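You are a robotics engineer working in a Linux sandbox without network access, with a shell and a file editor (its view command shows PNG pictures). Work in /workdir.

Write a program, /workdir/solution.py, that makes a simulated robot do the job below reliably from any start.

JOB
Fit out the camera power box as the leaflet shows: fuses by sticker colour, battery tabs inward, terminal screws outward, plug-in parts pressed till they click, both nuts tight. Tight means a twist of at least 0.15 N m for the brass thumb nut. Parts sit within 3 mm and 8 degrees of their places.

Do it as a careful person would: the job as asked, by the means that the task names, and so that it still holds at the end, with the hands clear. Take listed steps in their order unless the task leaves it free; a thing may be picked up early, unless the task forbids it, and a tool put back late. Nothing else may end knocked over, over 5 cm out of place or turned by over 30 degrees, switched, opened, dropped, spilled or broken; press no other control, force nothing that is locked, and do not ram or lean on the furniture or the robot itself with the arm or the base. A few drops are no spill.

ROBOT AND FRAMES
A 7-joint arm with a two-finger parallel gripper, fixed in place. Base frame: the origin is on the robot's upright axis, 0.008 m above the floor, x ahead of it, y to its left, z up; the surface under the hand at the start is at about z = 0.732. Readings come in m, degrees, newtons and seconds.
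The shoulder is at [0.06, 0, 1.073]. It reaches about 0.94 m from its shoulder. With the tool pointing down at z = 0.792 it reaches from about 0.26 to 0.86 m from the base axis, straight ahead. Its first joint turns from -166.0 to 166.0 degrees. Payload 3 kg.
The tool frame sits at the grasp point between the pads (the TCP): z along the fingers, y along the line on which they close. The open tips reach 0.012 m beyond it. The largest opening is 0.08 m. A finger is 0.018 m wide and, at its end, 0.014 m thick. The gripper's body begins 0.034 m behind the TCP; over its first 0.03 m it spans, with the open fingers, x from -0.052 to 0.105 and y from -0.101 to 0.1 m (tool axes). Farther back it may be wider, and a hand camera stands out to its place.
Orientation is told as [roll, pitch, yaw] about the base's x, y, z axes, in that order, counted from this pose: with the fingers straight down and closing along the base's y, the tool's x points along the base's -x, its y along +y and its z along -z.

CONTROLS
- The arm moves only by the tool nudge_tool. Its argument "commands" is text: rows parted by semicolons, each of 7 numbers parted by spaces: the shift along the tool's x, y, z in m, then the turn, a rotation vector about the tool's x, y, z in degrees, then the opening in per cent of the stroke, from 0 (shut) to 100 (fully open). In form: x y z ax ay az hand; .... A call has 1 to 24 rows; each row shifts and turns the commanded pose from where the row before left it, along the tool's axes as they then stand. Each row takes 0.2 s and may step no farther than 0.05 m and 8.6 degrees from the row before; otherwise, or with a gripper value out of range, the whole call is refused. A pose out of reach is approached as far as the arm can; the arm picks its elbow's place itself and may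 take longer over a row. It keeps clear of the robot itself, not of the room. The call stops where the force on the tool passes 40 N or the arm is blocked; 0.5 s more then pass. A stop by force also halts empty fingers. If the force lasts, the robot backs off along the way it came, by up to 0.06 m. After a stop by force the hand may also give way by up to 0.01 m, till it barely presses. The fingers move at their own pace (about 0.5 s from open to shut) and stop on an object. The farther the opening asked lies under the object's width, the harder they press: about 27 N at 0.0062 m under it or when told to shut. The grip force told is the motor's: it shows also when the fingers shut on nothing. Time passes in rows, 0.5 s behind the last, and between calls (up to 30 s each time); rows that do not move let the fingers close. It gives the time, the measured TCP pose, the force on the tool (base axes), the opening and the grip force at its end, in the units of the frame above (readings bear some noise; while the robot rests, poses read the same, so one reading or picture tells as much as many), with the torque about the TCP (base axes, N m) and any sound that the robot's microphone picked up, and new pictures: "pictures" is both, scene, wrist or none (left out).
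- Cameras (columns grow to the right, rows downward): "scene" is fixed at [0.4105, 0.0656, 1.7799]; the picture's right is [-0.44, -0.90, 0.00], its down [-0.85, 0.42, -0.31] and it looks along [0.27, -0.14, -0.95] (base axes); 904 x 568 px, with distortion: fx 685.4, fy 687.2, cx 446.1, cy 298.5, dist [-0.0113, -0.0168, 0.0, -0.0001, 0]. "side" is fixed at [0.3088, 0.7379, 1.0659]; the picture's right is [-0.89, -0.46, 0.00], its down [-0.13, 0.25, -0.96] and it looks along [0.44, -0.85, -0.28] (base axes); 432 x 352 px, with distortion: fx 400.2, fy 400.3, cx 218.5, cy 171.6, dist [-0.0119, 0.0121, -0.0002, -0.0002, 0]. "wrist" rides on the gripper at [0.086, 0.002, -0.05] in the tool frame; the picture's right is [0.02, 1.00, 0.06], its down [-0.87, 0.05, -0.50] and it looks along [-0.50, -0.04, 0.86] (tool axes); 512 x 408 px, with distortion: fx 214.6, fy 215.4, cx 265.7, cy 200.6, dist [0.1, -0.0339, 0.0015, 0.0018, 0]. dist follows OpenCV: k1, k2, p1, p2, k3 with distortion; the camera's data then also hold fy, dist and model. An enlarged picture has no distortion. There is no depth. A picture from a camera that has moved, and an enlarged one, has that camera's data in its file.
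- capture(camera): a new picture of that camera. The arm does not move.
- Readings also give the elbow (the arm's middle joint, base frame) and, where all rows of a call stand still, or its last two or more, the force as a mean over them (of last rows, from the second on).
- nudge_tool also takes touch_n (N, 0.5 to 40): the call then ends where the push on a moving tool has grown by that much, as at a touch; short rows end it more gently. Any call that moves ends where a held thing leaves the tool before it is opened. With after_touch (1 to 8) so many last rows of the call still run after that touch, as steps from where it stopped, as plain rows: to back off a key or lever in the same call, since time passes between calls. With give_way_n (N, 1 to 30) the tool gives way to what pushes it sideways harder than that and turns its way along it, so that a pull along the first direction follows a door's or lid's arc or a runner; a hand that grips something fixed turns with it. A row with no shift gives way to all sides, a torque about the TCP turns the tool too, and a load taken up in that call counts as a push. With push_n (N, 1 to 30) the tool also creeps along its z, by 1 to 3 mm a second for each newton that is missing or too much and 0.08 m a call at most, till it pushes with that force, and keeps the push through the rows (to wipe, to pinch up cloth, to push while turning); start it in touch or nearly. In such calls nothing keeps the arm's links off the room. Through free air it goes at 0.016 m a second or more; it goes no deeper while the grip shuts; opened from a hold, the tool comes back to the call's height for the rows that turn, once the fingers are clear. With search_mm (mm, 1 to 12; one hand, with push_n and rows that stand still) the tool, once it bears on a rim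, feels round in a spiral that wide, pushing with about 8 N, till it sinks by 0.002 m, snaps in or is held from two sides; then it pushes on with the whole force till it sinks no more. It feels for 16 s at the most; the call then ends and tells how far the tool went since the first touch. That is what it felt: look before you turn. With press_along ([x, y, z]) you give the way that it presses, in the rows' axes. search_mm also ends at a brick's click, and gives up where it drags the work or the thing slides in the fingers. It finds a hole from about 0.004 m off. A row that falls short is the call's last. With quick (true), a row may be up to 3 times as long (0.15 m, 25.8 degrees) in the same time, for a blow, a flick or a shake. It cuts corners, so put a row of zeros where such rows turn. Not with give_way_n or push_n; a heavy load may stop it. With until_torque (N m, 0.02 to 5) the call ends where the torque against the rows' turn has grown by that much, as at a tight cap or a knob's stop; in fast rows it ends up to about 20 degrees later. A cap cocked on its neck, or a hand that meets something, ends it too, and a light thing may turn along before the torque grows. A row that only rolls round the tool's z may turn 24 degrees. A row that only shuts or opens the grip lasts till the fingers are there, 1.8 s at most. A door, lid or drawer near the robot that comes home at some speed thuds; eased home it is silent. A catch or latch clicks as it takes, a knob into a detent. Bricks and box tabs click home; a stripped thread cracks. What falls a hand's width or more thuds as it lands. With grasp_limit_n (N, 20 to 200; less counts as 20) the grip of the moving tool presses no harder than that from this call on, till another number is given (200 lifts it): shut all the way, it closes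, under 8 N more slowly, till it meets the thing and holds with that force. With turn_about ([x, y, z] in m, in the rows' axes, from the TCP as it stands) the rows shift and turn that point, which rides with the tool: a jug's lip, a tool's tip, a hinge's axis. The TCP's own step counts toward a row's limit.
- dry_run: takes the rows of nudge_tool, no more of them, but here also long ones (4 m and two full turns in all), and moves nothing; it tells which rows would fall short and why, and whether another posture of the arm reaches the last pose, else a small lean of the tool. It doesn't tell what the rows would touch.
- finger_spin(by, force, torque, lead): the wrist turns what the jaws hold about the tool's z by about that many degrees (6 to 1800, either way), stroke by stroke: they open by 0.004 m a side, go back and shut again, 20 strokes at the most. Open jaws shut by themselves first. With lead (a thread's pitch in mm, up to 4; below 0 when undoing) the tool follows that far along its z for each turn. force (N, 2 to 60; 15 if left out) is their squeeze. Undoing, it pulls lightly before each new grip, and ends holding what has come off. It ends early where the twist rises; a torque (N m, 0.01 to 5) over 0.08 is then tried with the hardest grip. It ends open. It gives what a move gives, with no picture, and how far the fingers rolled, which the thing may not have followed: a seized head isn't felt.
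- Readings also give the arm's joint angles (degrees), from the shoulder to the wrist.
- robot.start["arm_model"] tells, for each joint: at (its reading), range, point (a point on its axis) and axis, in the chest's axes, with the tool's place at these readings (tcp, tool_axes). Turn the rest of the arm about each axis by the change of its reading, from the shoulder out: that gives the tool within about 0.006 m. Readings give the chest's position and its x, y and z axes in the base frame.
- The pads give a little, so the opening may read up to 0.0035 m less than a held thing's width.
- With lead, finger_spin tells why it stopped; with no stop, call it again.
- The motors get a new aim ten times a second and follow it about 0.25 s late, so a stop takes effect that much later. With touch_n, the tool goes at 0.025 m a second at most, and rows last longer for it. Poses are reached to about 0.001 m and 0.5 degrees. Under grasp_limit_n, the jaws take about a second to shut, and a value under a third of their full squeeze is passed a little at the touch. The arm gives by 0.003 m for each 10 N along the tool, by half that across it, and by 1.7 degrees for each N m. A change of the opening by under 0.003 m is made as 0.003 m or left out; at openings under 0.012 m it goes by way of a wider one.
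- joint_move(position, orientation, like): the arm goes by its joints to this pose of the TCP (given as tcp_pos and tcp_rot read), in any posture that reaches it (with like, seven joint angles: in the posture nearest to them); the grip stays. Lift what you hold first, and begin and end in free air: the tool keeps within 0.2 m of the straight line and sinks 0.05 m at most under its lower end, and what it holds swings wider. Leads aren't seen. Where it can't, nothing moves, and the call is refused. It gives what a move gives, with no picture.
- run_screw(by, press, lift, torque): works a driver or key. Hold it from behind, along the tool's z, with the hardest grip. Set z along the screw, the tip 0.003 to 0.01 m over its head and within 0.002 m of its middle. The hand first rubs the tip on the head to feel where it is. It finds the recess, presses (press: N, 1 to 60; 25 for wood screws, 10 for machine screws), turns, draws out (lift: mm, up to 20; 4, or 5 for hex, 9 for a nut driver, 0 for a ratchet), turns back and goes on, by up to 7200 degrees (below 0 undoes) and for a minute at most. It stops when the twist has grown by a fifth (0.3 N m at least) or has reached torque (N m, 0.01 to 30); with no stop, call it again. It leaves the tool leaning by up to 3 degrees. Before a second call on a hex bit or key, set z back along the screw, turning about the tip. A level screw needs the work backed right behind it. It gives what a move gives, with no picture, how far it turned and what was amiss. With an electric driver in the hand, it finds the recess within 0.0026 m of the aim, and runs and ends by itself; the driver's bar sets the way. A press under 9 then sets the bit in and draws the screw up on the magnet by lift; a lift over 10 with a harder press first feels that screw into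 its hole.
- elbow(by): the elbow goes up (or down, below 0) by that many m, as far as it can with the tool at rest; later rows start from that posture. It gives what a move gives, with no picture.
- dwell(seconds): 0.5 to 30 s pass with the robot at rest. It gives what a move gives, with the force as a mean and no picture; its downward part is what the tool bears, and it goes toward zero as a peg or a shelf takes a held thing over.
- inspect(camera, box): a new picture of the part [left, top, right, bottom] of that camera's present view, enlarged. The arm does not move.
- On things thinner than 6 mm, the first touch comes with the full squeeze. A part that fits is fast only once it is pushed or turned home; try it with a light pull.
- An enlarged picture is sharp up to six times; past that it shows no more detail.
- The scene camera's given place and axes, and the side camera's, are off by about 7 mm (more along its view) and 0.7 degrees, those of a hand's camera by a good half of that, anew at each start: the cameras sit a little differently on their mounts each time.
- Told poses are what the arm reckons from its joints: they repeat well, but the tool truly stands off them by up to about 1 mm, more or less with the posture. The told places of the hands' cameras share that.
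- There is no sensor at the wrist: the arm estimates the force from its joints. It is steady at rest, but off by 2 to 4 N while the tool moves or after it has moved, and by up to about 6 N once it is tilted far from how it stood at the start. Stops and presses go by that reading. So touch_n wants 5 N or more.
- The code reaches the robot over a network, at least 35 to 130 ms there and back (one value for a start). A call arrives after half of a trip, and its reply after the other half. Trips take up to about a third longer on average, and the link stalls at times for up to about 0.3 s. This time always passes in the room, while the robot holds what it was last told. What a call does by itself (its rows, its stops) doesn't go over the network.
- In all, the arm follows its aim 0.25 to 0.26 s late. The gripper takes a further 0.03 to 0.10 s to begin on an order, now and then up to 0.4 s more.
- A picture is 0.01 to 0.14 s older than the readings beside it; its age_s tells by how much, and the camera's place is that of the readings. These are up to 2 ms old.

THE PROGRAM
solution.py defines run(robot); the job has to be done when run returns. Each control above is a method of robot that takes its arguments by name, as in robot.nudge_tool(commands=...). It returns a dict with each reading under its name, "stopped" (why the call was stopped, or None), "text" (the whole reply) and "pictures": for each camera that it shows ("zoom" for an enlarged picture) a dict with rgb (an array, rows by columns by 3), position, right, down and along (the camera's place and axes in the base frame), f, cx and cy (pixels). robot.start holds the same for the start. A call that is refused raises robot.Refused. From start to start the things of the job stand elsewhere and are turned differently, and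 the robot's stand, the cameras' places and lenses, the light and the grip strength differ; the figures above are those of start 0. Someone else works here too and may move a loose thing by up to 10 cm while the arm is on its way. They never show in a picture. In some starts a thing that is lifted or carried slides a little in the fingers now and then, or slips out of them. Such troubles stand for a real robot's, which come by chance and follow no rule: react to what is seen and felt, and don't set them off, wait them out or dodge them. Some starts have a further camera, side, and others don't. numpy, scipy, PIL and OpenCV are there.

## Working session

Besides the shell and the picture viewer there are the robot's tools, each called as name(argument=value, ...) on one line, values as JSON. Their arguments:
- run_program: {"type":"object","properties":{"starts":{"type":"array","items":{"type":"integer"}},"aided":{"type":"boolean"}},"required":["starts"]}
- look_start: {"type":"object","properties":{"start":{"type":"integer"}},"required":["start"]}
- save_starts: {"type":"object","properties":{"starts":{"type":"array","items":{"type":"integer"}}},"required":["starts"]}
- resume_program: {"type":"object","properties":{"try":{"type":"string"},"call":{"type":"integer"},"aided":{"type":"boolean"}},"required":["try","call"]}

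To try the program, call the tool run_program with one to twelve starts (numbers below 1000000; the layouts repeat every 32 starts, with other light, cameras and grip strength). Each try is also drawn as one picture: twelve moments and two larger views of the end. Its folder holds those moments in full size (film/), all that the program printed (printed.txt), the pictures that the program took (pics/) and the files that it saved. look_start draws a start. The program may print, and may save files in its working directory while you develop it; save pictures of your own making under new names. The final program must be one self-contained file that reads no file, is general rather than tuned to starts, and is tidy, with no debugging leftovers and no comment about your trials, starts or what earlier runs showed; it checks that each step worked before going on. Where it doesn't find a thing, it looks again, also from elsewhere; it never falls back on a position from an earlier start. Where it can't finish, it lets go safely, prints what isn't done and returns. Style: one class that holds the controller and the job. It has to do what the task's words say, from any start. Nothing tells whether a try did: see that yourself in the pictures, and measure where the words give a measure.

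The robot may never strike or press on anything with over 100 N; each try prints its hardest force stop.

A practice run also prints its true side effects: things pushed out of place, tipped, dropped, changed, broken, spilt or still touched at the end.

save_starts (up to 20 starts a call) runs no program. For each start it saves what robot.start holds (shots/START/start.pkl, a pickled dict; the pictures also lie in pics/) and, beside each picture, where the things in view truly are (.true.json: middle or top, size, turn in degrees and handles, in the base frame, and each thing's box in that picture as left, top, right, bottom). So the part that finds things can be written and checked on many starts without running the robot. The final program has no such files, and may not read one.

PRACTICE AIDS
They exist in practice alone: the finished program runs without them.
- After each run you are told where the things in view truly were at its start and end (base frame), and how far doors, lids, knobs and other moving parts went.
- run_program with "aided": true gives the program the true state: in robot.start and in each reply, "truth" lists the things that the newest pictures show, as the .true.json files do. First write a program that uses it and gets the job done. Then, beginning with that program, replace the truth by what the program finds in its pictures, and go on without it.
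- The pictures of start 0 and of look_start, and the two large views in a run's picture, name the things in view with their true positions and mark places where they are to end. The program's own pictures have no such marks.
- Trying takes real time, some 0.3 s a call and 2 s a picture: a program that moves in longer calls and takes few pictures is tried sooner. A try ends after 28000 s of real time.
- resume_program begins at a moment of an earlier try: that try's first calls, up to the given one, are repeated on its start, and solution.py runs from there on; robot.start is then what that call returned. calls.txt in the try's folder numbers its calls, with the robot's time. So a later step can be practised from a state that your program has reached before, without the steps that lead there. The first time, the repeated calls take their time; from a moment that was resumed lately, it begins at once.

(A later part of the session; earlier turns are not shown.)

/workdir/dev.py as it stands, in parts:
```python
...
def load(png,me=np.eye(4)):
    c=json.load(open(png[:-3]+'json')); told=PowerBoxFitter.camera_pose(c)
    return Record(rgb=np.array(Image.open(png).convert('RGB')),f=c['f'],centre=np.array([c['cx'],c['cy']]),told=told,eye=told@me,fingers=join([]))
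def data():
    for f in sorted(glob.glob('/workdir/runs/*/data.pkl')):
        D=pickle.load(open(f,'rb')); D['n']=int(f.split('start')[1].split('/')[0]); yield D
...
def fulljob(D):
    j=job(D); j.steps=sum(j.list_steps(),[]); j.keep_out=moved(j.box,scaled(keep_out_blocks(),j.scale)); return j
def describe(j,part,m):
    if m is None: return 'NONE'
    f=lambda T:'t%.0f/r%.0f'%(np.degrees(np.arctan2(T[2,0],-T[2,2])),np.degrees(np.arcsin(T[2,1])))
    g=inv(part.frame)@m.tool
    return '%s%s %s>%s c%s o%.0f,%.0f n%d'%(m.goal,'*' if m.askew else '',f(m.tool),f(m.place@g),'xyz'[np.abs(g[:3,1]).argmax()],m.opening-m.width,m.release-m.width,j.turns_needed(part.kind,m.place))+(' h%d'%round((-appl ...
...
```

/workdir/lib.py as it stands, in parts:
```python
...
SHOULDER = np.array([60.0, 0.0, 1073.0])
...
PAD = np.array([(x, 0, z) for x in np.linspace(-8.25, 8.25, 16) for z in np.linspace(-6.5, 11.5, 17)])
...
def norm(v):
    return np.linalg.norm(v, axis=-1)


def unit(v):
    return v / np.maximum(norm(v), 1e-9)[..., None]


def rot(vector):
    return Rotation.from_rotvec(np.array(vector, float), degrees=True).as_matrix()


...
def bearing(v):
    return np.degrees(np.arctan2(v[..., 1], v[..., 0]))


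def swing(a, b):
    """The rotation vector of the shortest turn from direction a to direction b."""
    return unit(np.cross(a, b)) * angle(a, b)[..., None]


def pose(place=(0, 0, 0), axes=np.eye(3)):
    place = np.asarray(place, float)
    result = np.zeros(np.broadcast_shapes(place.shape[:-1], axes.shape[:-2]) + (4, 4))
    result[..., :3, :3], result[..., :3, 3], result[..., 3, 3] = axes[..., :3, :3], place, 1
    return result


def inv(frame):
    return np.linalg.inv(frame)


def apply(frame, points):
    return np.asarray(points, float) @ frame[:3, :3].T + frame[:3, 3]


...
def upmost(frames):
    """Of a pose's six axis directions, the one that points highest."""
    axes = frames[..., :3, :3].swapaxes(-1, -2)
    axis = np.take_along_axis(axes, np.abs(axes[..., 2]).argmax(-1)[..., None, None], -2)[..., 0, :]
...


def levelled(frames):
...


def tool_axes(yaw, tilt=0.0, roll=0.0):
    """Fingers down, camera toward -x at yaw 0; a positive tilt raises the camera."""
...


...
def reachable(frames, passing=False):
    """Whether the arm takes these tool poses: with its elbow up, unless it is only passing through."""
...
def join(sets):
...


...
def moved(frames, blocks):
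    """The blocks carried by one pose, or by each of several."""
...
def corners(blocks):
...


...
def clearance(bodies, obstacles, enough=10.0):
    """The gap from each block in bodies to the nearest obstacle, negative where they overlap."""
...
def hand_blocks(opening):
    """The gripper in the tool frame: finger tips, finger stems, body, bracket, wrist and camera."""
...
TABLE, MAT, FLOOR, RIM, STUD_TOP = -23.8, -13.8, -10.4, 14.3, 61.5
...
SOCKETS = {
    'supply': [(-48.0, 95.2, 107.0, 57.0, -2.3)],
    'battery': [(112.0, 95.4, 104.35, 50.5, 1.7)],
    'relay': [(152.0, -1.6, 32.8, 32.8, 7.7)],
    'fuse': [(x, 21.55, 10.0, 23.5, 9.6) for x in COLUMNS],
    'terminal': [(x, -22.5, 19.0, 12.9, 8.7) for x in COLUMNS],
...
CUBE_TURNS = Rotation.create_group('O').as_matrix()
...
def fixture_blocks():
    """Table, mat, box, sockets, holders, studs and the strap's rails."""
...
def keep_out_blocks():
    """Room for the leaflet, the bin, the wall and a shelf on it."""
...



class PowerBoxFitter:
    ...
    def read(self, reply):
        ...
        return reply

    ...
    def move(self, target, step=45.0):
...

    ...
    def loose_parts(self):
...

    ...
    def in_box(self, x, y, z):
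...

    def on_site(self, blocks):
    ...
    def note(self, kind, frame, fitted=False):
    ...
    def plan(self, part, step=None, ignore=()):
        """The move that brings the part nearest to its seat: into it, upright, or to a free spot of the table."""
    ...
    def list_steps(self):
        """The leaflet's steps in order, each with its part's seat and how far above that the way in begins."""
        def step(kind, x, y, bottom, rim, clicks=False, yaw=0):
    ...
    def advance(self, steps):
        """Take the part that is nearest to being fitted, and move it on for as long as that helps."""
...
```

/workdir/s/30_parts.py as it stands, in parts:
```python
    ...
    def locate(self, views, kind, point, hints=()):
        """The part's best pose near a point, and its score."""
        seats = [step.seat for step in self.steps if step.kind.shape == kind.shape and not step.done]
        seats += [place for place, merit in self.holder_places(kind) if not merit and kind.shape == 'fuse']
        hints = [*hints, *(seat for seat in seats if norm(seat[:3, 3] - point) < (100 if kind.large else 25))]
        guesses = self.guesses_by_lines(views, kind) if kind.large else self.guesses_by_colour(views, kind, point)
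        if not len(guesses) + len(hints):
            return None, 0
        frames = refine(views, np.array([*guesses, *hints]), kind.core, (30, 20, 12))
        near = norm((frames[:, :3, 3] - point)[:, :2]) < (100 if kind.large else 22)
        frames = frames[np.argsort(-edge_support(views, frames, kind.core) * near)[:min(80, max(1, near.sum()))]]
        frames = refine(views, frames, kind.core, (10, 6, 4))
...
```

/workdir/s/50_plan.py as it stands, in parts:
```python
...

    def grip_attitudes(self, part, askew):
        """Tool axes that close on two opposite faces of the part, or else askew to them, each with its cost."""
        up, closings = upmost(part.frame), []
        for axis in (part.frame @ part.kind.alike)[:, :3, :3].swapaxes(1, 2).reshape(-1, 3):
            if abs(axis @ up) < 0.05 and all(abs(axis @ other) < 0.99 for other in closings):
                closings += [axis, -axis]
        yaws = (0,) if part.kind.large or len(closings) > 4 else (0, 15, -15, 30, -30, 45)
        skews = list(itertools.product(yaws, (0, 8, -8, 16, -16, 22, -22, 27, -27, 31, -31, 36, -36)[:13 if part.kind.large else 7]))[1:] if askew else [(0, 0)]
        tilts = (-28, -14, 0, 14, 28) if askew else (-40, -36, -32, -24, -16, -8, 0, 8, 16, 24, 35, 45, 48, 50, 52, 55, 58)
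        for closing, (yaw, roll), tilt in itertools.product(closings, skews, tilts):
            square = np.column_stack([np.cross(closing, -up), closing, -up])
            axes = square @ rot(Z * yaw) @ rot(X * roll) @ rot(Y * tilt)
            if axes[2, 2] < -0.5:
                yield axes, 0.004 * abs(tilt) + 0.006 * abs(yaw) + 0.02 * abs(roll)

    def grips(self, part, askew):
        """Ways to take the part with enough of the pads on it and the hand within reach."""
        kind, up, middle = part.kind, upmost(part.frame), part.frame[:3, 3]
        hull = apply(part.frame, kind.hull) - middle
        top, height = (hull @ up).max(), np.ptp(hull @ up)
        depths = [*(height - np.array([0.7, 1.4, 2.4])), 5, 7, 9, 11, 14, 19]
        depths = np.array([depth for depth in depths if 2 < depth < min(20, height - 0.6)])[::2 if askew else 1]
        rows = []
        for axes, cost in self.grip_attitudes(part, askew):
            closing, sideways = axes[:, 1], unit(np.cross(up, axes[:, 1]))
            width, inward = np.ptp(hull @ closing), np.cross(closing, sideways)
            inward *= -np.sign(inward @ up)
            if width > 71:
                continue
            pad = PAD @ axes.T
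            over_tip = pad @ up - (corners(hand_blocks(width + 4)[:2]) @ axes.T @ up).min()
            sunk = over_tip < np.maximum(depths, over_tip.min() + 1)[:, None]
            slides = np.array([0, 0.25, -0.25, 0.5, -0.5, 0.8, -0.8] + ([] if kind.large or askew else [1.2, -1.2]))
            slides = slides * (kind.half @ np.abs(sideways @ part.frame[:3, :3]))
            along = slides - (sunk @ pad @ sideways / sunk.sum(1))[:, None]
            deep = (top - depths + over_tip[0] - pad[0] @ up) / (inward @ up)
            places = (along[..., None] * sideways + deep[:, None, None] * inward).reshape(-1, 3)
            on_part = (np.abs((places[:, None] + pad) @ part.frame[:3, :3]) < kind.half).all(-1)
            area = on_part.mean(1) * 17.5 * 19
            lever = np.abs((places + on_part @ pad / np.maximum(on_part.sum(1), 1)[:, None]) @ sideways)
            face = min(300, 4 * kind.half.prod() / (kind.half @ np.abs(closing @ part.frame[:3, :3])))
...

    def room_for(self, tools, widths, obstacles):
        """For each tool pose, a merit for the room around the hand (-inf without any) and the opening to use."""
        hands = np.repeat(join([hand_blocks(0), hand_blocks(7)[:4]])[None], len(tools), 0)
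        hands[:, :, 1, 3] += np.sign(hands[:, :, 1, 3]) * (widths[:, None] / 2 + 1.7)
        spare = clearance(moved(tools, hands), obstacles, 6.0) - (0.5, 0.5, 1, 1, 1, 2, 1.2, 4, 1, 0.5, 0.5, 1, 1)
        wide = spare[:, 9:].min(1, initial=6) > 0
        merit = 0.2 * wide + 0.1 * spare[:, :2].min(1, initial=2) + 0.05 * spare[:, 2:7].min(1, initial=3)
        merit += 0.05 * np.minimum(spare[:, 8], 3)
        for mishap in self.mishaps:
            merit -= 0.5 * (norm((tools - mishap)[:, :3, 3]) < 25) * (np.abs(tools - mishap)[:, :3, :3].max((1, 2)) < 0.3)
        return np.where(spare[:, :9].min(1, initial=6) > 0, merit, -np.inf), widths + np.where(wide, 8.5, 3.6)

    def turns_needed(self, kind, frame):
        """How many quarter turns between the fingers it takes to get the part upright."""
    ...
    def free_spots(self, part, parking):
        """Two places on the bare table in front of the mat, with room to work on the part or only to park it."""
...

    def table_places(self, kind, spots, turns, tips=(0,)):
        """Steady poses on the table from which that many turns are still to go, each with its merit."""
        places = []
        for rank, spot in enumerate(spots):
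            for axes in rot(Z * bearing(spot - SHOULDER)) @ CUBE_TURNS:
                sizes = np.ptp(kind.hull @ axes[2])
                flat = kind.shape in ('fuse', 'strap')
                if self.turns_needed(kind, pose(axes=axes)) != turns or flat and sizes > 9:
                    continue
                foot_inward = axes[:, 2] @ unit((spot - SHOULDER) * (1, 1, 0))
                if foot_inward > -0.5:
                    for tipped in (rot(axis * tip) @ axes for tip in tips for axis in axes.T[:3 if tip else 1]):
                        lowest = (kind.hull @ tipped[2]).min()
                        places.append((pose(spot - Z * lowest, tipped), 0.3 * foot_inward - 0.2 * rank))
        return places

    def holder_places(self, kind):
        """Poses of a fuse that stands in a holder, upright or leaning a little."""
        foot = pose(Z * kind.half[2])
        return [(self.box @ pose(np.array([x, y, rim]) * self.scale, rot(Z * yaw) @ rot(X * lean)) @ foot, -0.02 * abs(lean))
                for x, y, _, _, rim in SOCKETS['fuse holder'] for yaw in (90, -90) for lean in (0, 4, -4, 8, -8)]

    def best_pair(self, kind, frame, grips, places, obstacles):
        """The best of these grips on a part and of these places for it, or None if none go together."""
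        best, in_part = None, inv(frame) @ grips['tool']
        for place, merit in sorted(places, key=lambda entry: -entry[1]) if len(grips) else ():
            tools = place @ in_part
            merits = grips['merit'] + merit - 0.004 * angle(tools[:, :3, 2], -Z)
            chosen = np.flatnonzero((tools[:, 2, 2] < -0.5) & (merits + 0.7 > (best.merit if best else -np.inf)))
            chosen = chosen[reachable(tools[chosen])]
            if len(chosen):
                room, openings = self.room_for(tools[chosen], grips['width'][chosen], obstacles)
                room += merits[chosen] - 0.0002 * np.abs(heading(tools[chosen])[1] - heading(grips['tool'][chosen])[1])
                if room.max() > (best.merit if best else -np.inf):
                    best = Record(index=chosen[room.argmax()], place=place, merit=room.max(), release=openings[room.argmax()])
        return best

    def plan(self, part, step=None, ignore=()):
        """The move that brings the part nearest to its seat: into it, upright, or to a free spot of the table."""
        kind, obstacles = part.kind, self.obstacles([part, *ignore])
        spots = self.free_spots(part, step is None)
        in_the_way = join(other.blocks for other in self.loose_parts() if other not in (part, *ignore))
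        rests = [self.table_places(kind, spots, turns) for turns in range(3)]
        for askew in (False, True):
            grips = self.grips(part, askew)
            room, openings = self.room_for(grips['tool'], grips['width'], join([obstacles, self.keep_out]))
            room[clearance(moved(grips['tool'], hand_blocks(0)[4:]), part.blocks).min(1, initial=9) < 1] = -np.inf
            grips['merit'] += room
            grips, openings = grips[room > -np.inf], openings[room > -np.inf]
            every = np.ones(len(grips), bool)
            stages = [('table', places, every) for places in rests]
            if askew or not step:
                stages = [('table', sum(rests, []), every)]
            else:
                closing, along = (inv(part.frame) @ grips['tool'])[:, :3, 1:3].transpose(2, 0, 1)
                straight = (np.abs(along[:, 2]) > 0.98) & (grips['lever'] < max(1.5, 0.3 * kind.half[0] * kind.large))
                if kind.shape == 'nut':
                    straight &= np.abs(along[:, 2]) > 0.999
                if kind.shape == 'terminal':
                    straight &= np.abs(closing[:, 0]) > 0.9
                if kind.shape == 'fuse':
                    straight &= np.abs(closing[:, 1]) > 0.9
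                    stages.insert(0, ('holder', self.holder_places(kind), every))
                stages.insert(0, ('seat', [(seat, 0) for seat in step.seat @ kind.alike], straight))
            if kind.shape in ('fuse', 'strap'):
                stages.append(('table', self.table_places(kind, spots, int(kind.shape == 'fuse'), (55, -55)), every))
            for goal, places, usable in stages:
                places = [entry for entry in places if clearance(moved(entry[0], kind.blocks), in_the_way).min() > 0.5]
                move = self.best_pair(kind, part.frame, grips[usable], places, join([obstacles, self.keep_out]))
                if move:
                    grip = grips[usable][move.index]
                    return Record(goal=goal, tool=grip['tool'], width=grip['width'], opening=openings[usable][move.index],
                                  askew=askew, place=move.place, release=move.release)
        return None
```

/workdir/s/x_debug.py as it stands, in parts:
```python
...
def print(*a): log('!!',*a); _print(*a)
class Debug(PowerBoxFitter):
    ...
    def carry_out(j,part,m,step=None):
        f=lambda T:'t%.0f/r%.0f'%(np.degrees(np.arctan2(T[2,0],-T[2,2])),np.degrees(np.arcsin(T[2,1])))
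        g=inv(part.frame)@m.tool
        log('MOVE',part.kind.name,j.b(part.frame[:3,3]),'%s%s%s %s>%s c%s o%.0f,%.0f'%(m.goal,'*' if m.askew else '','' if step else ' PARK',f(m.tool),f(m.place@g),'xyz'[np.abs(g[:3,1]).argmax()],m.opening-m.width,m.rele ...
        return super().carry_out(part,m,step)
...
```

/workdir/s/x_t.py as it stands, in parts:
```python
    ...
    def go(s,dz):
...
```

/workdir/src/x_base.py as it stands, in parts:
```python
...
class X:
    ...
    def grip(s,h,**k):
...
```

View /workdir/shots/1/pics/000_scene.png

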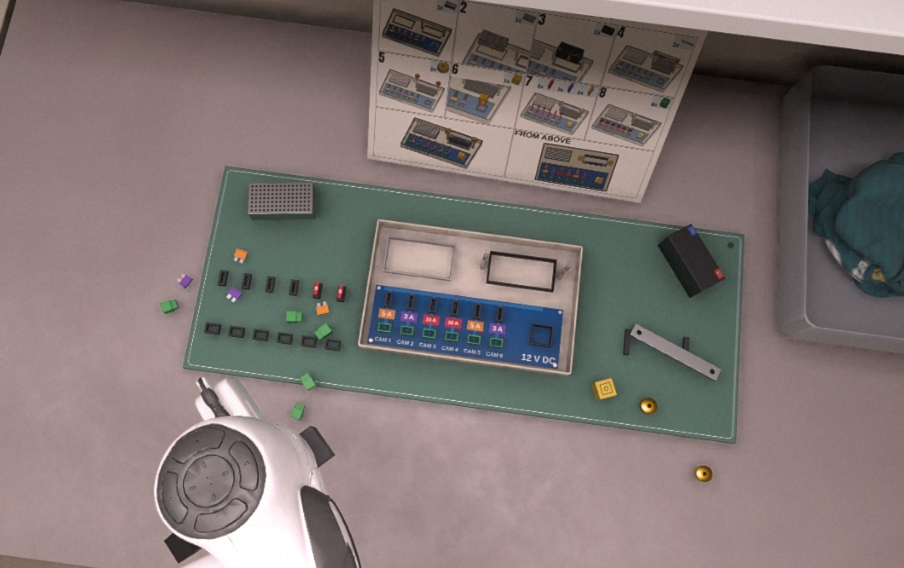

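```bash
cd /workdir && cat > g8.py <<'E'
from dev import *
F=pickle.load(open('fits.pkl','rb'))
def sim(j,verbose=False):
    out=[]
    def carry(p,m,step=None):
        out.append('%s %s%s'%(p.kind.name,'' if step else 'PARK ',describe(j,p,m))); j.parts.remove(p)
        if m.goal=='seat': step.done=True; return j.note(p.kind,step.seat,True)
        fr=m.place
        if m.goal=='table':
            fr=levelled(fr)
        q=j.note(p.kind,fr); q.set_out=p.set_out+1 if step else 0; return q
    j.carry_out=carry; j.look_again=lambda p:p; j.search=lambda *a,**k:None; j.check_seat=lambda s,p:p
    k=0; bad=[]
    for g in j.list_steps():
        steps=j.steps[k:k+len(g)]; k+=len(g); fails=0
        for i in range(30):
            if not any(p.kind is s.kind and not s.done for p in j.loose_parts() for s in steps) or fails>1: break
            try: j.advance(steps)
            except RuntimeError as e: fails+=1; out.append('!! %s'%e)
        for s in steps:
            if not s.done:
                c=[p for p in j.loose_parts() if p.kind is s.kind]
                if c: bad.append((s.kind.name,(apply(inv(j.box),c[0].frame[:3,3])/j.scale).round())); j.parts.remove(c[0])
                s.done=True; j.note(s.kind,s.seat,True)
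    if verbose: print('\n'.join(out))
    return len(out),sum('PARK' in o for o in out),sum('*' in o for o in out),bad
def setup(D):
    j=fulljob(D)
    for x in F:
        if x['n']==D['n'] and x['sc']>.5 and all(norm(p.frame[:3,3]-x['T'][:3,3])>3 for p in j.parts): j.note(j.kinds[x['k'].name],x['T'])
    return j
if __name__=='__main__':
  for D in data():
    if len(sys.argv)>1 and str(D['n']) not in sys.argv[1:]: continue
    j=setup(D); t=time.time()
    print('== start',D['n'],'shoulder',(apply(inv(j.box),SHOULDER)).round(),sim(j,len(sys.argv)>1),'%.0fs'%(time.time()-t))
E
python g8.py
```

```text
== start 0 shoulder [ -34. -596.  318.] (34, 0, 1, [('orange fuse', array([ 120., -180.,  -21.])), ('purple fuse', array([ 300., -180.,  -21.]))]) 19s
== start 1 shoulder [ 122. -636.  301.] (36, 0, 0, [('supply', array([-274.,  155.,    1.])), ('purple fuse', array([ -30., -180.,  -21.])), ('orange fuse', array([ 210., -180.,  -21.])), ('purple fuse', array([ 390., -180.,  -21.])), ('terminal', array([-120., -180.,  -17.]))]) 23s
== start 11 shoulder [ -70. -543.  314.] (32, 0, 1, [('red fuse', array([ 300., -180.,  -21.]))]) 15s
== start 12 shoulder [ -96. -587.  308.] (32, 0, 0, [('purple fuse', array([ 240., -180.,  -21.])), ('terminal', array([ 240., -180.,  -17.])), ('terminal', array([  90., -180.,  -17.]))]) 19s
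== start 13 shoulder [ -26. -628.  304.] (40, 0, 2, [('terminal', array([-300., -180.,  -16.]))]) 16s
== start 3 shoulder [-168. -601.  317.] (40, 0, 2, [('orange fuse', array([ 150., -180.,  -21.])), ('terminal', array([ 150., -180.,  -17.])), ('terminal', array([ -30., -180.,  -17.]))]) 24s
== start 4 shoulder [  45. -663.  307.] (38, 0, 4, [('terminal', array([-180., -180.,  -16.]))]) 14s
== start 5 shoulder [ -18. -656.  304.] (40, 0, 1, [('orange fuse', array([ 210., -180.,  -21.])), ('terminal', array([-240., -180.,  -17.]))]) 17s
== start 6 shoulder [  -5. -582.  308.] (39, 0, 1, [('purple fuse', array([ 330., -180.,  -21.])), ('orange fuse', array([ -30., -180.,  -21.])), ('purple fuse', array([ 150., -180.,  -21.]))]) 31s
== start 7 shoulder [-115. -565.  306.] (34, 0, 0, [('purple fuse', array([ 240., -180.,  -21.])), ('purple fuse', array([  90., -180.,  -21.])), ('terminal', array([ 240., -180.,  -17.])), ('terminal', array([-330., -180.,  -17.]))]) 29s
== start 8 shoulder [ -62. -603.  307.] (34, 0, 1, [('red fuse', array([ -30., -180.,  -21.])), ('orange fuse', array([ 120., -180.,  -21.])), ('purple fuse', array([ 270., -180.,  -21.])), ('terminal', array([ 270., -180.,  -16.])), ('terminal', array([-330., -180.,  -16.]))]) 29s
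== start 9 shoulder [ -43. -663.  315.] (34, 0, 0, [('purple fuse', array([ 150., -180.,  -21.])), ('purple fuse', array([ -30., -180.,  -21.]))]) 16s
```

```bash
cd /workdir && python g8.py 7; cat > g9.py <<'E'
from g8 import *
for D in data():
    if D['n']!=int(sys.argv[1]): continue
    j=fulljob(D)
    for s in j.steps[:6]: s.done=True; j.note(s.kind,s.seat,True)
    for s in (j.steps[6],j.steps[12]):
      for x in (-300,0,300):
        o=[]
        for yaw in range(0,360,30):
            spot=j.in_box(x,-180,TABLE); A=rot(Z*(bearing(spot-SHOULDER)+yaw+90))@rot(X*90); 
            p=j.note(s.kind,pose(spot-Z*(s.kind.hull@A[2]).min(),A)); m=j.plan(p,s); j.parts.remove(p)
            o.append('%d:%s'%(yaw,describe(j,p,m).replace('/r0','').replace('/r-0','').split(' o')[0]))
        print(s.kind.shape,x,norm((spot-SHOULDER)[:2]).round(),' | '.join(o))
E
python g9.py 7
```

```text
supply seat t0/r0>t-0/r-0 cy o8,4 n0
battery seat t-8/r-0>t-8/r-0 cy o8,8 n0
strap seat t-0/r-0>t-0/r-0 cy o8,8 n0
nut seat t-0/r-0>t-0/r-0 cy o8,8 n0
nut seat t0/r-0>t0/r0 cx o8,8 n0
relay seat t-0/r-0>t0/r0 cy o8,8 n0
orange fuse seat t0/r0>t0/r-0 cy o8,8 n0
red fuse seat t0/r-0>t0/r-0 cy o8,8 n0
purple fuse table t0/r0>t0/r0 cz o8,8 n1
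purple fuse table t-0/r0>t0/r0 cx o8,8 n1
orange fuse holder t52/r0>t-30/r0 cx o8,8 n0 h3
orange fuse seat t0/r8>t0/r0 cy o8,8 n0
red fuse table t-0/r1>t-0/r-0 cx o8,8 n1
red fuse holder t-32/r0>t58/r-0 cx o8,8 n0 h4
red fuse seat t0/r0>t0/r0 cy o8,8 n0
!! no way was found to take the purple fuse
purple fuse table t0/r0>t0/r0 cx o8,8 n1
purple fuse table t0/r0>t0/r0 cx o8,8 n1
!! no way was found to take the purple fuse
terminal table t-32/r0>t58/r-0 cx o9,9 n0
terminal seat t0/r0>t0/r0 cx o8,8 n0
terminal table t55/r-0>t-35/r0 cx o9,9 n0
terminal seat t0/r0>t0/r0 cx o8,4 n0
terminal table t58/r-0>t-32/r-0 cx o8,8 n0
terminal seat t0/r0>t0/r0 cx o8,4 n0
terminal table t-0/r0>t-0/r-0 cx o8,8 n1
terminal table t0/r0>t-0/r0 cx o8,8 n1
terminal table t8/r-0>t8/r0 cz o8,8 n1
terminal table t-36/r0>t54/r-0 cx o8,8 n0
terminal seat t0/r0>t0/r0 cx o8,4 n0
!! no way was found to take the terminal
terminal table t0/r0>t0/r0 cx o9,9 n1
terminal table t0/r0>t0/r0 cx o8,8 n1
!! no way was found to take the terminal
== start 7 shoulder [-115. -565.  306.] (34, 0, 0, [('purple fuse', array([ 240., -180.,  -21.])), ('purple fuse', array([  90., -180.,  -21.])), ('terminal', array([ 240., -180.,  -17.])), ('terminal', array([-330., -180.,  -17.]))]) 25s
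fuse -300 428.0 0:table t-0>t0 cx | 30:holder t-32>t58 cx | 60:holder t50>t-32 cx | 90:holder t50>t-32 cx | 120:holder t50>t-32 cx | 150:table t0>t0 cx | 180:table t0>t0 cx | 210:table t0>t0 cx | 240:holder t50>t-32 cx | 270:holder t50>t-32 cx | 300:table t-0>t0 cx | 330:table t-0>t0 cx
fuse 0 404.0 0:table t-0>t-0 cx | 30:table t-0>t0 cx | 60:table t-0>t0 cx | 90:table t-0>t-0 cx | 120:holder t50>t-32 cx | 150:table t-0>t-0 cx | 180:table t0>t0 cx | 210:table t0>t0 cx | 240:holder t50>t-32 cx | 270:holder t50>t-32 cx | 300:holder t50>t-32 cx | 330:table t-0>t-0 cx
fuse 300 565.0 0:table t-0>t0 cx | 30:table t-0>t0 cx | 60:table t-0>t-0 cx | 90:table t-0>t-0 cx | 120:holder t50>t-32 cx | 150:table t-0>t-0 cx | 180:table t0>t0 cx | 210:table t0>t-0 cx | 240:holder t50>t-32 cx | 270:holder t50>t-32 cx | 300:holder t50>t-32 cx | 330:holder t50>t-32 cx
terminal -300 428.0 0:table t-0>t0 cx | 30:table t-32>t58 cx | 60:table t55>t-35 cx | 90:table t55>t-35 cx | 120:table t55>t-35 cx | 150:table t0>t0 cx | 180:table t0>t0 cx | 210:table t0>t0 cx | 240:table t-36>t54 cx | 270:table t55>t-35 cx | 300:table t-0>t0 cx | 330:table t-0>t0 cx
terminal 0 404.0 0:table t-0>t-0 cx | 30:table t-0>t0 cx | 60:table t-0>t0 cx | 90:table t52>t-38 cx | 120:table t-36>t54 cx | 150:table t-0>t-0 cx | 180:table t0>t0 cx | 210:table t0>t0 cx | 240:table t-36>t54 cx | 270:table t-36>t54 cx | 300:table t-36>t54 cx | 330:table t-0>t-0 cx
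terminal 300 565.0 0:table t-0>t0 cx | 30:table t-0>t0 cx | 60:table t-0>t-0 cx | 90:table t-0>t-0 cx | 120:table t55>t-35 cx | 150:table t-0>t-0 cx | 180:table t0>t0 cx | 210:table t0>t-0 cx | 240:table t-36>t54 cx | 270:table t-36>t54 cx | 300:table t-36>t54 cx | 330:table t-36>t54 cx
```

```bash
cd /workdir && cat > g10.py <<'E'
from dev import *
for tilt in (55,45,35,-32):
    print('tilt',tilt,' yaw 0..345')
    for r in (400,450,500,550,600,650,700,750,800):
        T=np.array([pose((60+r,0,745),tool_axes(y,tilt)) for y in range(0,360,15)])
        print(r,''.join('#' if a else '+' if b else '.' for a,b in zip(reachable(T),reachable(T,True))))
E
python g10.py; ls *.py | tr '\n' ' '
```

```text
tilt 55  yaw 0..345
400 ########+++++++++#######
450 #########+++++++########
500 #########+++++++########
550 #########+++++++########
600 ..+######+++++++######+.
650 ....######+++++######...
700 .....#####+++++#####....
750 ......+###+++++###+.....
800 ........###+++###.......
tilt 45  yaw 0..345
400 ########+++++++++#######
450 #########+++++++########
500 #########+++++++########
550 #########+++++++########
600 #########+++++++########
650 ...#######+++++#######..
700 .....#####+++++#####....
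750 ......####+++++####.....
800 .......+###+.+###+......
tilt 35  yaw 0..345
400 ########+++++++++#######
450 #########+++++++########
500 #########+++++++########
550 #########+++++++########
600 ##########+++++#########
650 ##########+++++#########
700 ....######+++++######...
750 ......####+++++####.....
800 .......+####+####+......
tilt -32  yaw 0..345
400 +++++###############++++
450 ++++############++++++++
500 ++++###########+++++++++
550 ++++###########+++++++++
600 +++############+++++++++
650 +++###########++++++++++
700 +++######+.....+++++++++
750 .++####+.........+++##++
800 ++###+.............+###+
dev.py f1.py f10.py f11.py f12.py f2.py f3.py f4.py f5.py f6.py f7.py f8.py f9.py g1.py g10.py g2.py g3.py g4.py g5.py g6.py g7.py g8.py g9.py geo.py h1.py h2.py h3.py h4.py h5.py last.py lib.py sheet.py solution.py 
```

```bash
cd /workdir && python - <<'E'
p='s/50_plan.py'; s=open(p).read()
old=s[s.index("    def grip_attitudes"):s.index("    def room_for")]
new='''    def grip_attitudes(self, part, askew):
        """Tool axes that close on two opposite faces of the part, or askew to them, with the faces' normal and a cost."""
        up, normals = upmost(part.frame), []
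        for axis in (part.frame @ part.kind.alike)[:, :3, :3].swapaxes(1, 2).reshape(-1, 3):
            if abs(axis @ up) < 0.05 and all(abs(axis @ other) < 0.99 for other in normals):
                normals += [axis, -axis]
        yaws = (0,) if part.kind.shape == 'nut' else (0, 15, -15, 25, -25, 33, -33, 44)
        skews = list(itertools.product(yaws, (0, 8, -8, 16, -16, 22, -22)))[1:] if askew else [(0, 0)]
        tilts = (-34, -26, -14, 0, 14, 28, 40) if askew else (-40, -36, -32, -24, -16, -8, 0, 8, 16, 24, 35, 45, 48, 50, 52, 55, 58)
        for normal, (yaw, roll), tilt in itertools.product(normals, skews, tilts):
            axes = np.column_stack([np.cross(normal, -up), normal, -up]) @ rot(Z * yaw) @ rot(X * roll) @ rot(Y * tilt)
            if axes[2, 2] < -0.5 and part.kind.half @ np.abs(normal @ part.frame[:3, :3]) < 35:
                yield axes, normal, 0.004 * abs(tilt) + 0.006 * abs(yaw) + 0.02 * abs(roll)

    def grips(self, part, askew):
        """Ways to take the part with enough of the pads on it, each with the pose in which the pads then hold it."""
        kind, up, middle = part.kind, upmost(part.frame), part.frame[:3, 3]
        hull = kind.hull.clip((-12, -99, -99), (12, 99, 99)) if kind.large else kind.hull
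        hull = apply(part.frame, hull) - middle
        top, height = (hull @ up).max(), np.ptp(hull @ up)
        depths = [*(height - np.array([0.7, 1.4, 2.4])), 5, 7, 9, 11, 14, 19]
        depths = np.array([depth for depth in depths if 2 < depth < min(20, height - 0.6)])
        rows = []
        for axes, normal, cost in self.grip_attitudes(part, askew):
            closing, sideways, lengthwise = axes[:, 1], unit(np.cross(up, axes[:, 1])), np.cross(up, normal)
            width, inward = np.ptp(hull @ closing), np.cross(closing, sideways)
            inward *= -np.sign(inward @ up)
            centring = closing * ((hull @ closing).max() - width / 2)
            if kind.large:
                width = (np.ptp(hull @ normal) + 24 * norm(np.cross(normal, closing))) / (normal @ closing)
            if width > 76:
                continue
            pad = PAD @ axes.T
            over_tip = pad @ up - (corners(hand_blocks(width + 4)[:2]) @ axes.T @ up).min()
            sunk = over_tip < np.maximum(depths, over_tip.min() + 1)[:, None]
            slides = np.array([0, 0.25, -0.25, 0.5, -0.5, 0.8, -0.8] + ([] if kind.large or askew else [1.2, -1.2]))
            slides = slides[:, None] * lengthwise * (kind.half @ np.abs(lengthwise @ part.frame[:3, :3]))
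            deep = (top - depths + over_tip[0] - pad[0] @ up) / (inward @ up)
            places = deep[:, None] * inward - (sunk @ pad @ sideways / sunk.sum(1))[:, None] * sideways
            places = (places[:, None] + slides).reshape(-1, 3)
            on_part = (np.abs((places[:, None] + pad) @ part.frame[:3, :3]) < kind.half).all(-1)
            area = on_part.mean(1) * 17.5 * 19
            lever = np.abs((places + on_part @ pad / np.maximum(on_part.sum(1), 1)[:, None]) @ lengthwise)
            face = min(300, 4 * kind.half.prod() / (kind.half @ np.abs(normal @ part.frame[:3, :3])))
            merit = np.sqrt(np.minimum(area / face, 0.8)) - 0.025 * lever - cost
            tools = pose(places + middle + centring, axes)
            holds = pose(axes=rot(swing(normal @ axes, Y))) @ inv(tools) @ part.frame
            rows += [(tools[i], holds[i], width, lever[i], merit[i]) for i in np.flatnonzero(area > 0.17 * face)]
        rows = np.array(rows, [(name, float, (4, 4)) for name in ('tool', 'hold')]
                        + [(name, float) for name in ('width', 'lever', 'merit')])
        return rows[reachable(rows['tool'])]

'''
s=s.replace(old,new)
old=s[s.index("    def table_places"):s.index("    def holder_places")]
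new='''    def table_places(self, kind, spots, turns, tips=(0,)):
        """Steady poses on the table from which that many turns are still to go.

        A lying part is best taken again when its top points 60 degrees to one side of the robot.
        """
        places = []
        for (rank, spot), yaw in itertools.product(enumerate(spots), (0, 30, 60)):
            for axes in rot(Z * (bearing(spot - SHOULDER) + yaw)) @ CUBE_TURNS:
                on_edge = kind.shape in ('fuse', 'strap') and np.ptp(kind.hull @ axes[2]) > 9
                if self.turns_needed(kind, pose(axes=axes)) == turns and not on_edge:
                    merit = -abs(axes[:, 2] @ unit((spot - SHOULDER) * (1, 1, 0)) + 0.5) - 0.2 * rank
                    for tipped in (rot(axis * tip) @ axes for tip in tips for axis in axes.T[:3 if tip else 1]):
                        places.append((pose(spot - Z * (kind.hull @ tipped[2]).min(), tipped), merit))
        return places

'''
s=s.replace(old,new)
s=s.replace('''    def best_pair(self, kind, frame, grips, places, obstacles):''','''    def best_pair(self, grips, places, obstacles):''')
s=s.replace("best, in_part = None, inv(frame) @ grips['tool']","best, in_part = None, inv(grips['hold'])")
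s=s.replace("(inv(part.frame) @ grips['tool'])[:, :3, 1:3].transpose(2, 0, 1)","grips['hold'][:, 1, :3], grips['hold'][:, 2, :3]")
s=s.replace("self.best_pair(kind, part.frame, grips[usable]","self.best_pair(grips[usable]")
s=s.replace('''                    return Record(goal=goal, tool=grip['tool'], width=grip['width'], opening=openings[usable][move.index],
                                  askew=askew, place=move.place, release=move.release)''','''                    return Record(goal=goal, askew=askew, opening=openings[usable][move.index], place=move.place,
                                  release=move.release, **{name: grip[name] for name in grip.dtype.names})''')
open(p,'w').write(s)
p='dev.py'; s=open(p).read()
s=s.replace("g=inv(part.frame)@m.tool","g=inv(m.hold)")
open(p,'w').write(s)
p='s/x_debug.py'; s=open(p).read()
s=s.replace("g=inv(part.frame)@m.tool","g=inv(m.hold)")
open(p,'w').write(s)
E
python g8.py; python g8.py 1 | head -4; cat g7.py
```

```text
== start 0 shoulder [ -34. -596.  318.] (34, 0, 1, []) 16s
== start 1 shoulder [ 122. -636.  301.] (37, 0, 1, []) 13s
== start 11 shoulder [ -70. -543.  314.] (31, 0, 1, []) 16s
== start 12 shoulder [ -96. -587.  308.] (31, 0, 0, []) 12s
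== start 13 shoulder [ -26. -628.  304.] (40, 0, 2, []) 23s
== start 3 shoulder [-168. -601.  317.] (39, 0, 2, []) 22s
== start 4 shoulder [  45. -663.  307.] (36, 0, 3, [('red fuse', array([-277.,  104.,  -13.]))]) 30s
== start 5 shoulder [ -18. -656.  304.] (39, 0, 1, []) 18s
== start 6 shoulder [  -5. -582.  308.] (40, 0, 1, []) 19s
== start 7 shoulder [-115. -565.  306.] (34, 0, 0, []) 16s
== start 8 shoulder [ -62. -603.  307.] (35, 0, 1, []) 18s
== start 9 shoulder [ -43. -663.  315.] (34, 0, 0, []) 14s
supply table* t40/r8>t-52/r-0 cy o8,8 n1
supply table t58/r0>t-32/r0 cy o8,8 n0
supply seat t0/r0>t0/r0 cy o8,4 n0
battery seat t-8/r0>t-8/r-0 cy o8,8 n0
from dev import *
for n in range(16):
    T=[]
    for f in glob.glob('shots/%d/pics/*true.json'%n):
        d=json.load(open(f)); T+= d if isinstance(d,list) else d.get('things',[])
    o=[]
    for nm in ('supply module','stand-by battery'):
        t=[t for t in T if t['name']==nm]
        if t: c=np.array(t[0]['centre'])*1000-SHOULDER; o.append('r%.0f z%.0f rel%.0f'%(norm(c[:2]),c[2],(t[0]['yaw']-bearing(c)+90)%180-90))
    o.append(max(round(norm((np.array(t['centre'])*1000-SHOULDER)[:2])) for t in T if 'fuse' in t['name'] or 'term' in t['name']))
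    print(n,o)
for lean in (0,8,16,26,36,45):
    print(lean,[max([r for r in range(600,1000,2) if reachable(pose((60+r,0,755),tool_axes(*a)))] or [0]) for a in ((0,-lean,0),(180,lean,0),(90,0,lean),(90,0,-lean))])
```

```bash
cd /workdir && python - <<'E'
p='s/50_plan.py'; s=open(p).read()
old=s[s.index("    def plan(self"):]
new='''    def free_grips(self, part, askew, obstacles):
        """The grips for which the hand has room, and their openings. The part itself tells best how high it lies."""
        obstacles, ground = obstacles.copy(), obstacles[:, :2, 4].min(1) > 40
        obstacles[ground, 2, 3] += np.clip(clearance(part.blocks, obstacles[ground]).min(), -2, 0)
        grips = self.grips(part, askew)
        room, openings = self.room_for(grips['tool'], grips['width'], obstacles)
        room[clearance(moved(grips['tool'], hand_blocks(0)[4:]), part.blocks).min(1, initial=9) < 1] = -np.inf
        grips['merit'] += room
        return grips[room > -np.inf], openings[room > -np.inf]

    @staticmethod
    def fit_to_install(kind, grips):
        """Whether each grip holds the part from above, by its middle and by the faces that its seat leaves free."""
        straight = np.abs(grips['hold'][:, 2, 2]) > (0.999 if kind.shape == 'nut' else 0.98)
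        faces = np.abs(grips['hold'][:, 1, :3]) @ {'terminal': X, 'fuse': Y}.get(kind.shape, X + Y) > 0.9
        return straight & faces & (grips['lever'] < (0.3 * kind.half[0] if kind.large else 1.5))

    def plan(self, part, step=None, ignore=()):
        """The move that brings the part nearest to its seat: into it, upright, or to a free spot of the table."""
        kind, obstacles = part.kind, join([self.obstacles([part, *ignore]), self.keep_out])
        spots = self.free_spots(part, step is None)
        in_the_way = join(other.blocks for other in self.loose_parts() if other not in (part, *ignore))
        rests = [('table', self.table_places(kind, spots, turns)) for turns in range(3)]
        for askew in (False, True):
            grips, openings = self.free_grips(part, askew, obstacles)
            stages = [rests[self.turns_needed(kind, part.frame)]]
            if step and not askew:
                stages = [('seat', [(seat, 0) for seat in step.seat @ kind.alike]), ('holder', self.holder_places(kind))]
            stages += rests
            if kind.shape in ('fuse', 'strap'):
                stages.append(('table', self.table_places(kind, spots, int(kind.shape == 'fuse'), (55, -55))))
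            for goal, places in stages:
                usable = self.fit_to_install(kind, grips) | (goal != 'seat')
                places = [entry for entry in places if clearance(moved(entry[0], kind.blocks), in_the_way).min() > 0.5]
                move = self.best_pair(grips[usable], places, obstacles)
                if move:
                    grip = grips[usable][move.index]
                    return Record(goal=goal, askew=askew, opening=openings[usable][move.index], place=move.place,
                                  release=move.release, **{name: grip[name] for name in grip.dtype.names})
        return None

'''
s=s.replace(old,new)
s=s.replace('''        foot = pose(Z * kind.half[2])
''','''        foot, holders = pose(Z * kind.half[2]), SOCKETS['fuse holder'] if kind.shape == 'fuse' else []
''').replace("for x, y, _, _, rim in SOCKETS['fuse holder'] for yaw","for x, y, _, _, rim in holders for yaw")
open(p,'w').write(s)
p='s/30_parts.py'; s=open(p).read()
s=s.replace(" if not merit and kind.shape == 'fuse']"," if not merit]")
open(p,'w').write(s)
E
python g8.py 1 | head -3; python g8.py 4 | tail -1; python g7.py | head -16; cat > g11.py <<'E'
from g8 import *
D=[D for D in data() if D['n']==1][0]
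for nm,xy,si in (('supply',(-274,155),0),('supply',(-190,165),0),('battery',(380,150),1),('battery',(270,160),1)):
  print(nm,xy)
  for r in (820,840,860,875,890):
    j=fulljob(D); sh=np.array([(100,-636),(-20,-660),(-120,-600),(-100,-620)][(xy[0]>-200)+(xy[0]>0)+(xy[0]==270)],float)
    d=np.array(xy)*j.scale-sh; sh=np.array(xy)*j.scale-unit(d)*r
    j.box=pose(SHOULDER-rot(Z*-90)@(*sh,310),rot(Z*-90)); j.fixtures,j.keep_out=j.on_site(fixture_blocks()),j.on_site(keep_out_blocks()); j.steps=sum(j.list_steps(),[])
    s=j.steps[si]; o=[]
    for rel in (0,30,60,75,90,105,120,150):
        P=j.in_box(*xy,MAT)+Z*s.kind.half[2]; p=j.note(s.kind,pose(P,rot(Z*(bearing(P-SHOULDER)+rel)))); m=j.plan(p,s); j.parts.remove(p)
        o.append('%-17s'%(describe(j,p,m).split('>')[0].replace('table','T').replace('seat','S')+(' L%.0f'%m.lever if m else '')))
    print(r,'|'.join(o))
E
python g11.py
```

```text
supply table* t40/r8>t38/r0 cy o8,8 n0
supply seat t0/r0>t0/r0 cy o8,4 n0
battery seat t-8/r0>t-8/r-0 cy o8,8 n0
== start 4 shoulder [  45. -663.  307.] (37, 0, 3, []) 21s
0 ['r767 z-317 rel-14', 'r798 z-307 rel21', 775]
1 ['r870 z-301 rel73', 'r802 z-290 rel51', 822]
2 ['r861 z-319 rel80', 'r839 z-308 rel-2', 809]
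3 ['r755 z-316 rel71', 'r823 z-306 rel-82', 796]
4 ['r844 z-306 rel-20', 'r841 z-296 rel38', 827]
5 ['r840 z-303 rel-1', 'r826 z-292 rel-75', 764]
6 ['r752 z-308 rel-64', 'r733 z-297 rel44', 794]
7 ['r725 z-306 rel-34', 'r827 z-295 rel-29', 677]
8 ['r780 z-306 rel-12', 'r780 z-295 rel72', 717]
9 ['r791 z-315 rel79', 'r815 z-304 rel31', 794]
10 ['r836 z-315 rel-84', 'r855 z-304 rel19', 808]
11 ['r741 z-313 rel55', 'r752 z-302 rel62', 666]
12 ['r740 z-307 rel-14', 'r797 z-296 rel-73', 686]
13 ['r799 z-304 rel84', 'r827 z-293 rel-17', 800]
14 ['r793 z-312 rel-32', 'r865 z-302 rel87', 856]
15 ['r774 z-307 rel-32', 'r721 z-296 rel1', 700]
supply (-274, 155)
820 S t-8/r0 L12     |S t-8/r0 L12     |T t-8/r0 L37     |T* t0/r-8 L0     |T* t0/r-8 L0     |T* t0/r-8 L0     |T t24/r0 L0      |S t8/r0 L12      
840 T t-16/r0 L0     |T t-24/r0 L0     |T* t-26/r0 L0    |T* t-26/r0 L0    |T* t0/r-16 L0    |T* t28/r0 L0     |T t45/r0 L12     |T t24/r0 L0      
860 T t24/r0 L0      |T t-32/r0 L0     |T* t-34/r0 L0    |T* t40/r0 L0     |NONE             |T* t40/r0 L0     |T* t-34/r0 L0    |T t-32/r0 L0     
875 T t35/r0 L0      |T t-36/r0 L12    |T* t40/r8 L1     |T* t40/r8 L23    |NONE             |T* t40/r-8 L23   |T* t40/r0 L0     |T t35/r0 L12     
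890 T t35/r0 L12     |T t-40/r0 L23    |T* t40/r8 L37    |NONE             |NONE             |NONE             |T* t40/r-8 L23   |T t45/r0 L23     
supply (-190, 165)
820 S t-8/r0 L12     |S t-8/r0 L12     |T t-24/r0 L23    |T* t28/r0 L0     |T* t28/r0 L0     |T* t14/r0 L0     |T t24/r0 L0      |S t8/r0 L12      
840 T t16/r0 L0      |T t-24/r0 L0     |T t35/r0 L23     |T* t-26/r0 L0    |T* t0/r-16 L0    |T* t28/r0 L0     |T t45/r0 L12     |T t24/r0 L0      
860 T t-24/r0 L0     |T t45/r0 L0      |T* t40/r0 L0     |T* t40/r0 L0     |NONE             |T* t40/r0 L0     |T* t-34/r0 L0    |T t-32/r0 L0     
875 T t35/r0 L0      |T t-32/r0 L23    |T* t40/r8 L1     |T* t40/r8 L23    |NONE             |T* t40/r-8 L23   |T* t40/r0 L0     |T t35/r0 L12     
890 T t35/r0 L12     |T t-32/r0 L37    |T* t-34/r-8 L37  |NONE             |NONE             |NONE             |T* t40/r-8 L23   |T t45/r0 L23     
battery (380, 150)
820 T t-24/r0 L11    |T* t0/r-16 L0    |T* t0/r8 L1      |T* t0/r-8 L0     |T* t0/r8 L0      |T* t0/r8 L0      |T t24/r0 L0      |S t-8/r0 L11     
840 T t-24/r0 L11    |T* t40/r0 L0     |T* t0/r-16 L0    |T* t0/r-16 L0    |T* t0/r-16 L0    |T* t28/r0 L0     |T t-40/r0 L0     |T t24/r0 L0      
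860 T t-36/r0 L0     |T* t-34/r0 L0    |T* t-14/r-16 L0  |T* t-14/r-16 L2  |T* t-34/r8 L2    |T* t40/r0 L0     |T* t40/r0 L0     |T t-32/r0 L0     
875 T t-40/r0 L0     |T* t-34/r0 L0    |T* t28/r16 L0    |T* t-26/r-16 L3  |NONE             |T* t-34/r8 L2    |T* t40/r0 L0     |T t-40/r0 L0     
890 T t45/r0 L0      |T* t40/r0 L0     |T* t-26/r-16 L20 |NONE             |NONE             |NONE             |T* t40/r-8 L10   |T t35/r0 L23     
battery (270, 160)
820 S t-8/r0 L0      |S t-8/r0 L11     |T t-24/r0 L0     |T* t0/r-8 L0     |T* t0/r-8 L0     |T* t0/r-8 L0     |T t16/r0 L11     |S t-8/r0 L11     
840 T t-16/r0 L0     |T t-24/r0 L0     |T t48/r0 L0      |T* t-26/r0 L0    |T* t40/r0 L0     |T* t-26/r0 L0    |T t-32/r0 L11    |T t24/r0 L0      
860 T t-24/r0 L0     |T t-32/r0 L0     |T* t-26/r0 L0    |T* t40/r0 L0     |T* t-34/r-8 L2   |T* t40/r0 L0     |T* t40/r0 L0     |T t35/r0 L0      
875 T t-32/r0 L0     |T t-36/r0 L0     |T* t-34/r0 L0    |T* t-34/r-8 L10  |NONE             |T* t40/r-8 L2    |T* t40/r0 L0     |T t45/r0 L0      
890 T t45/r0 L0      |T t-36/r0 L23    |T* t-34/r-8 L21  |NONE             |NONE             |NONE             |T* t40/r-8 L10   |T t-36/r0 L23    
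```

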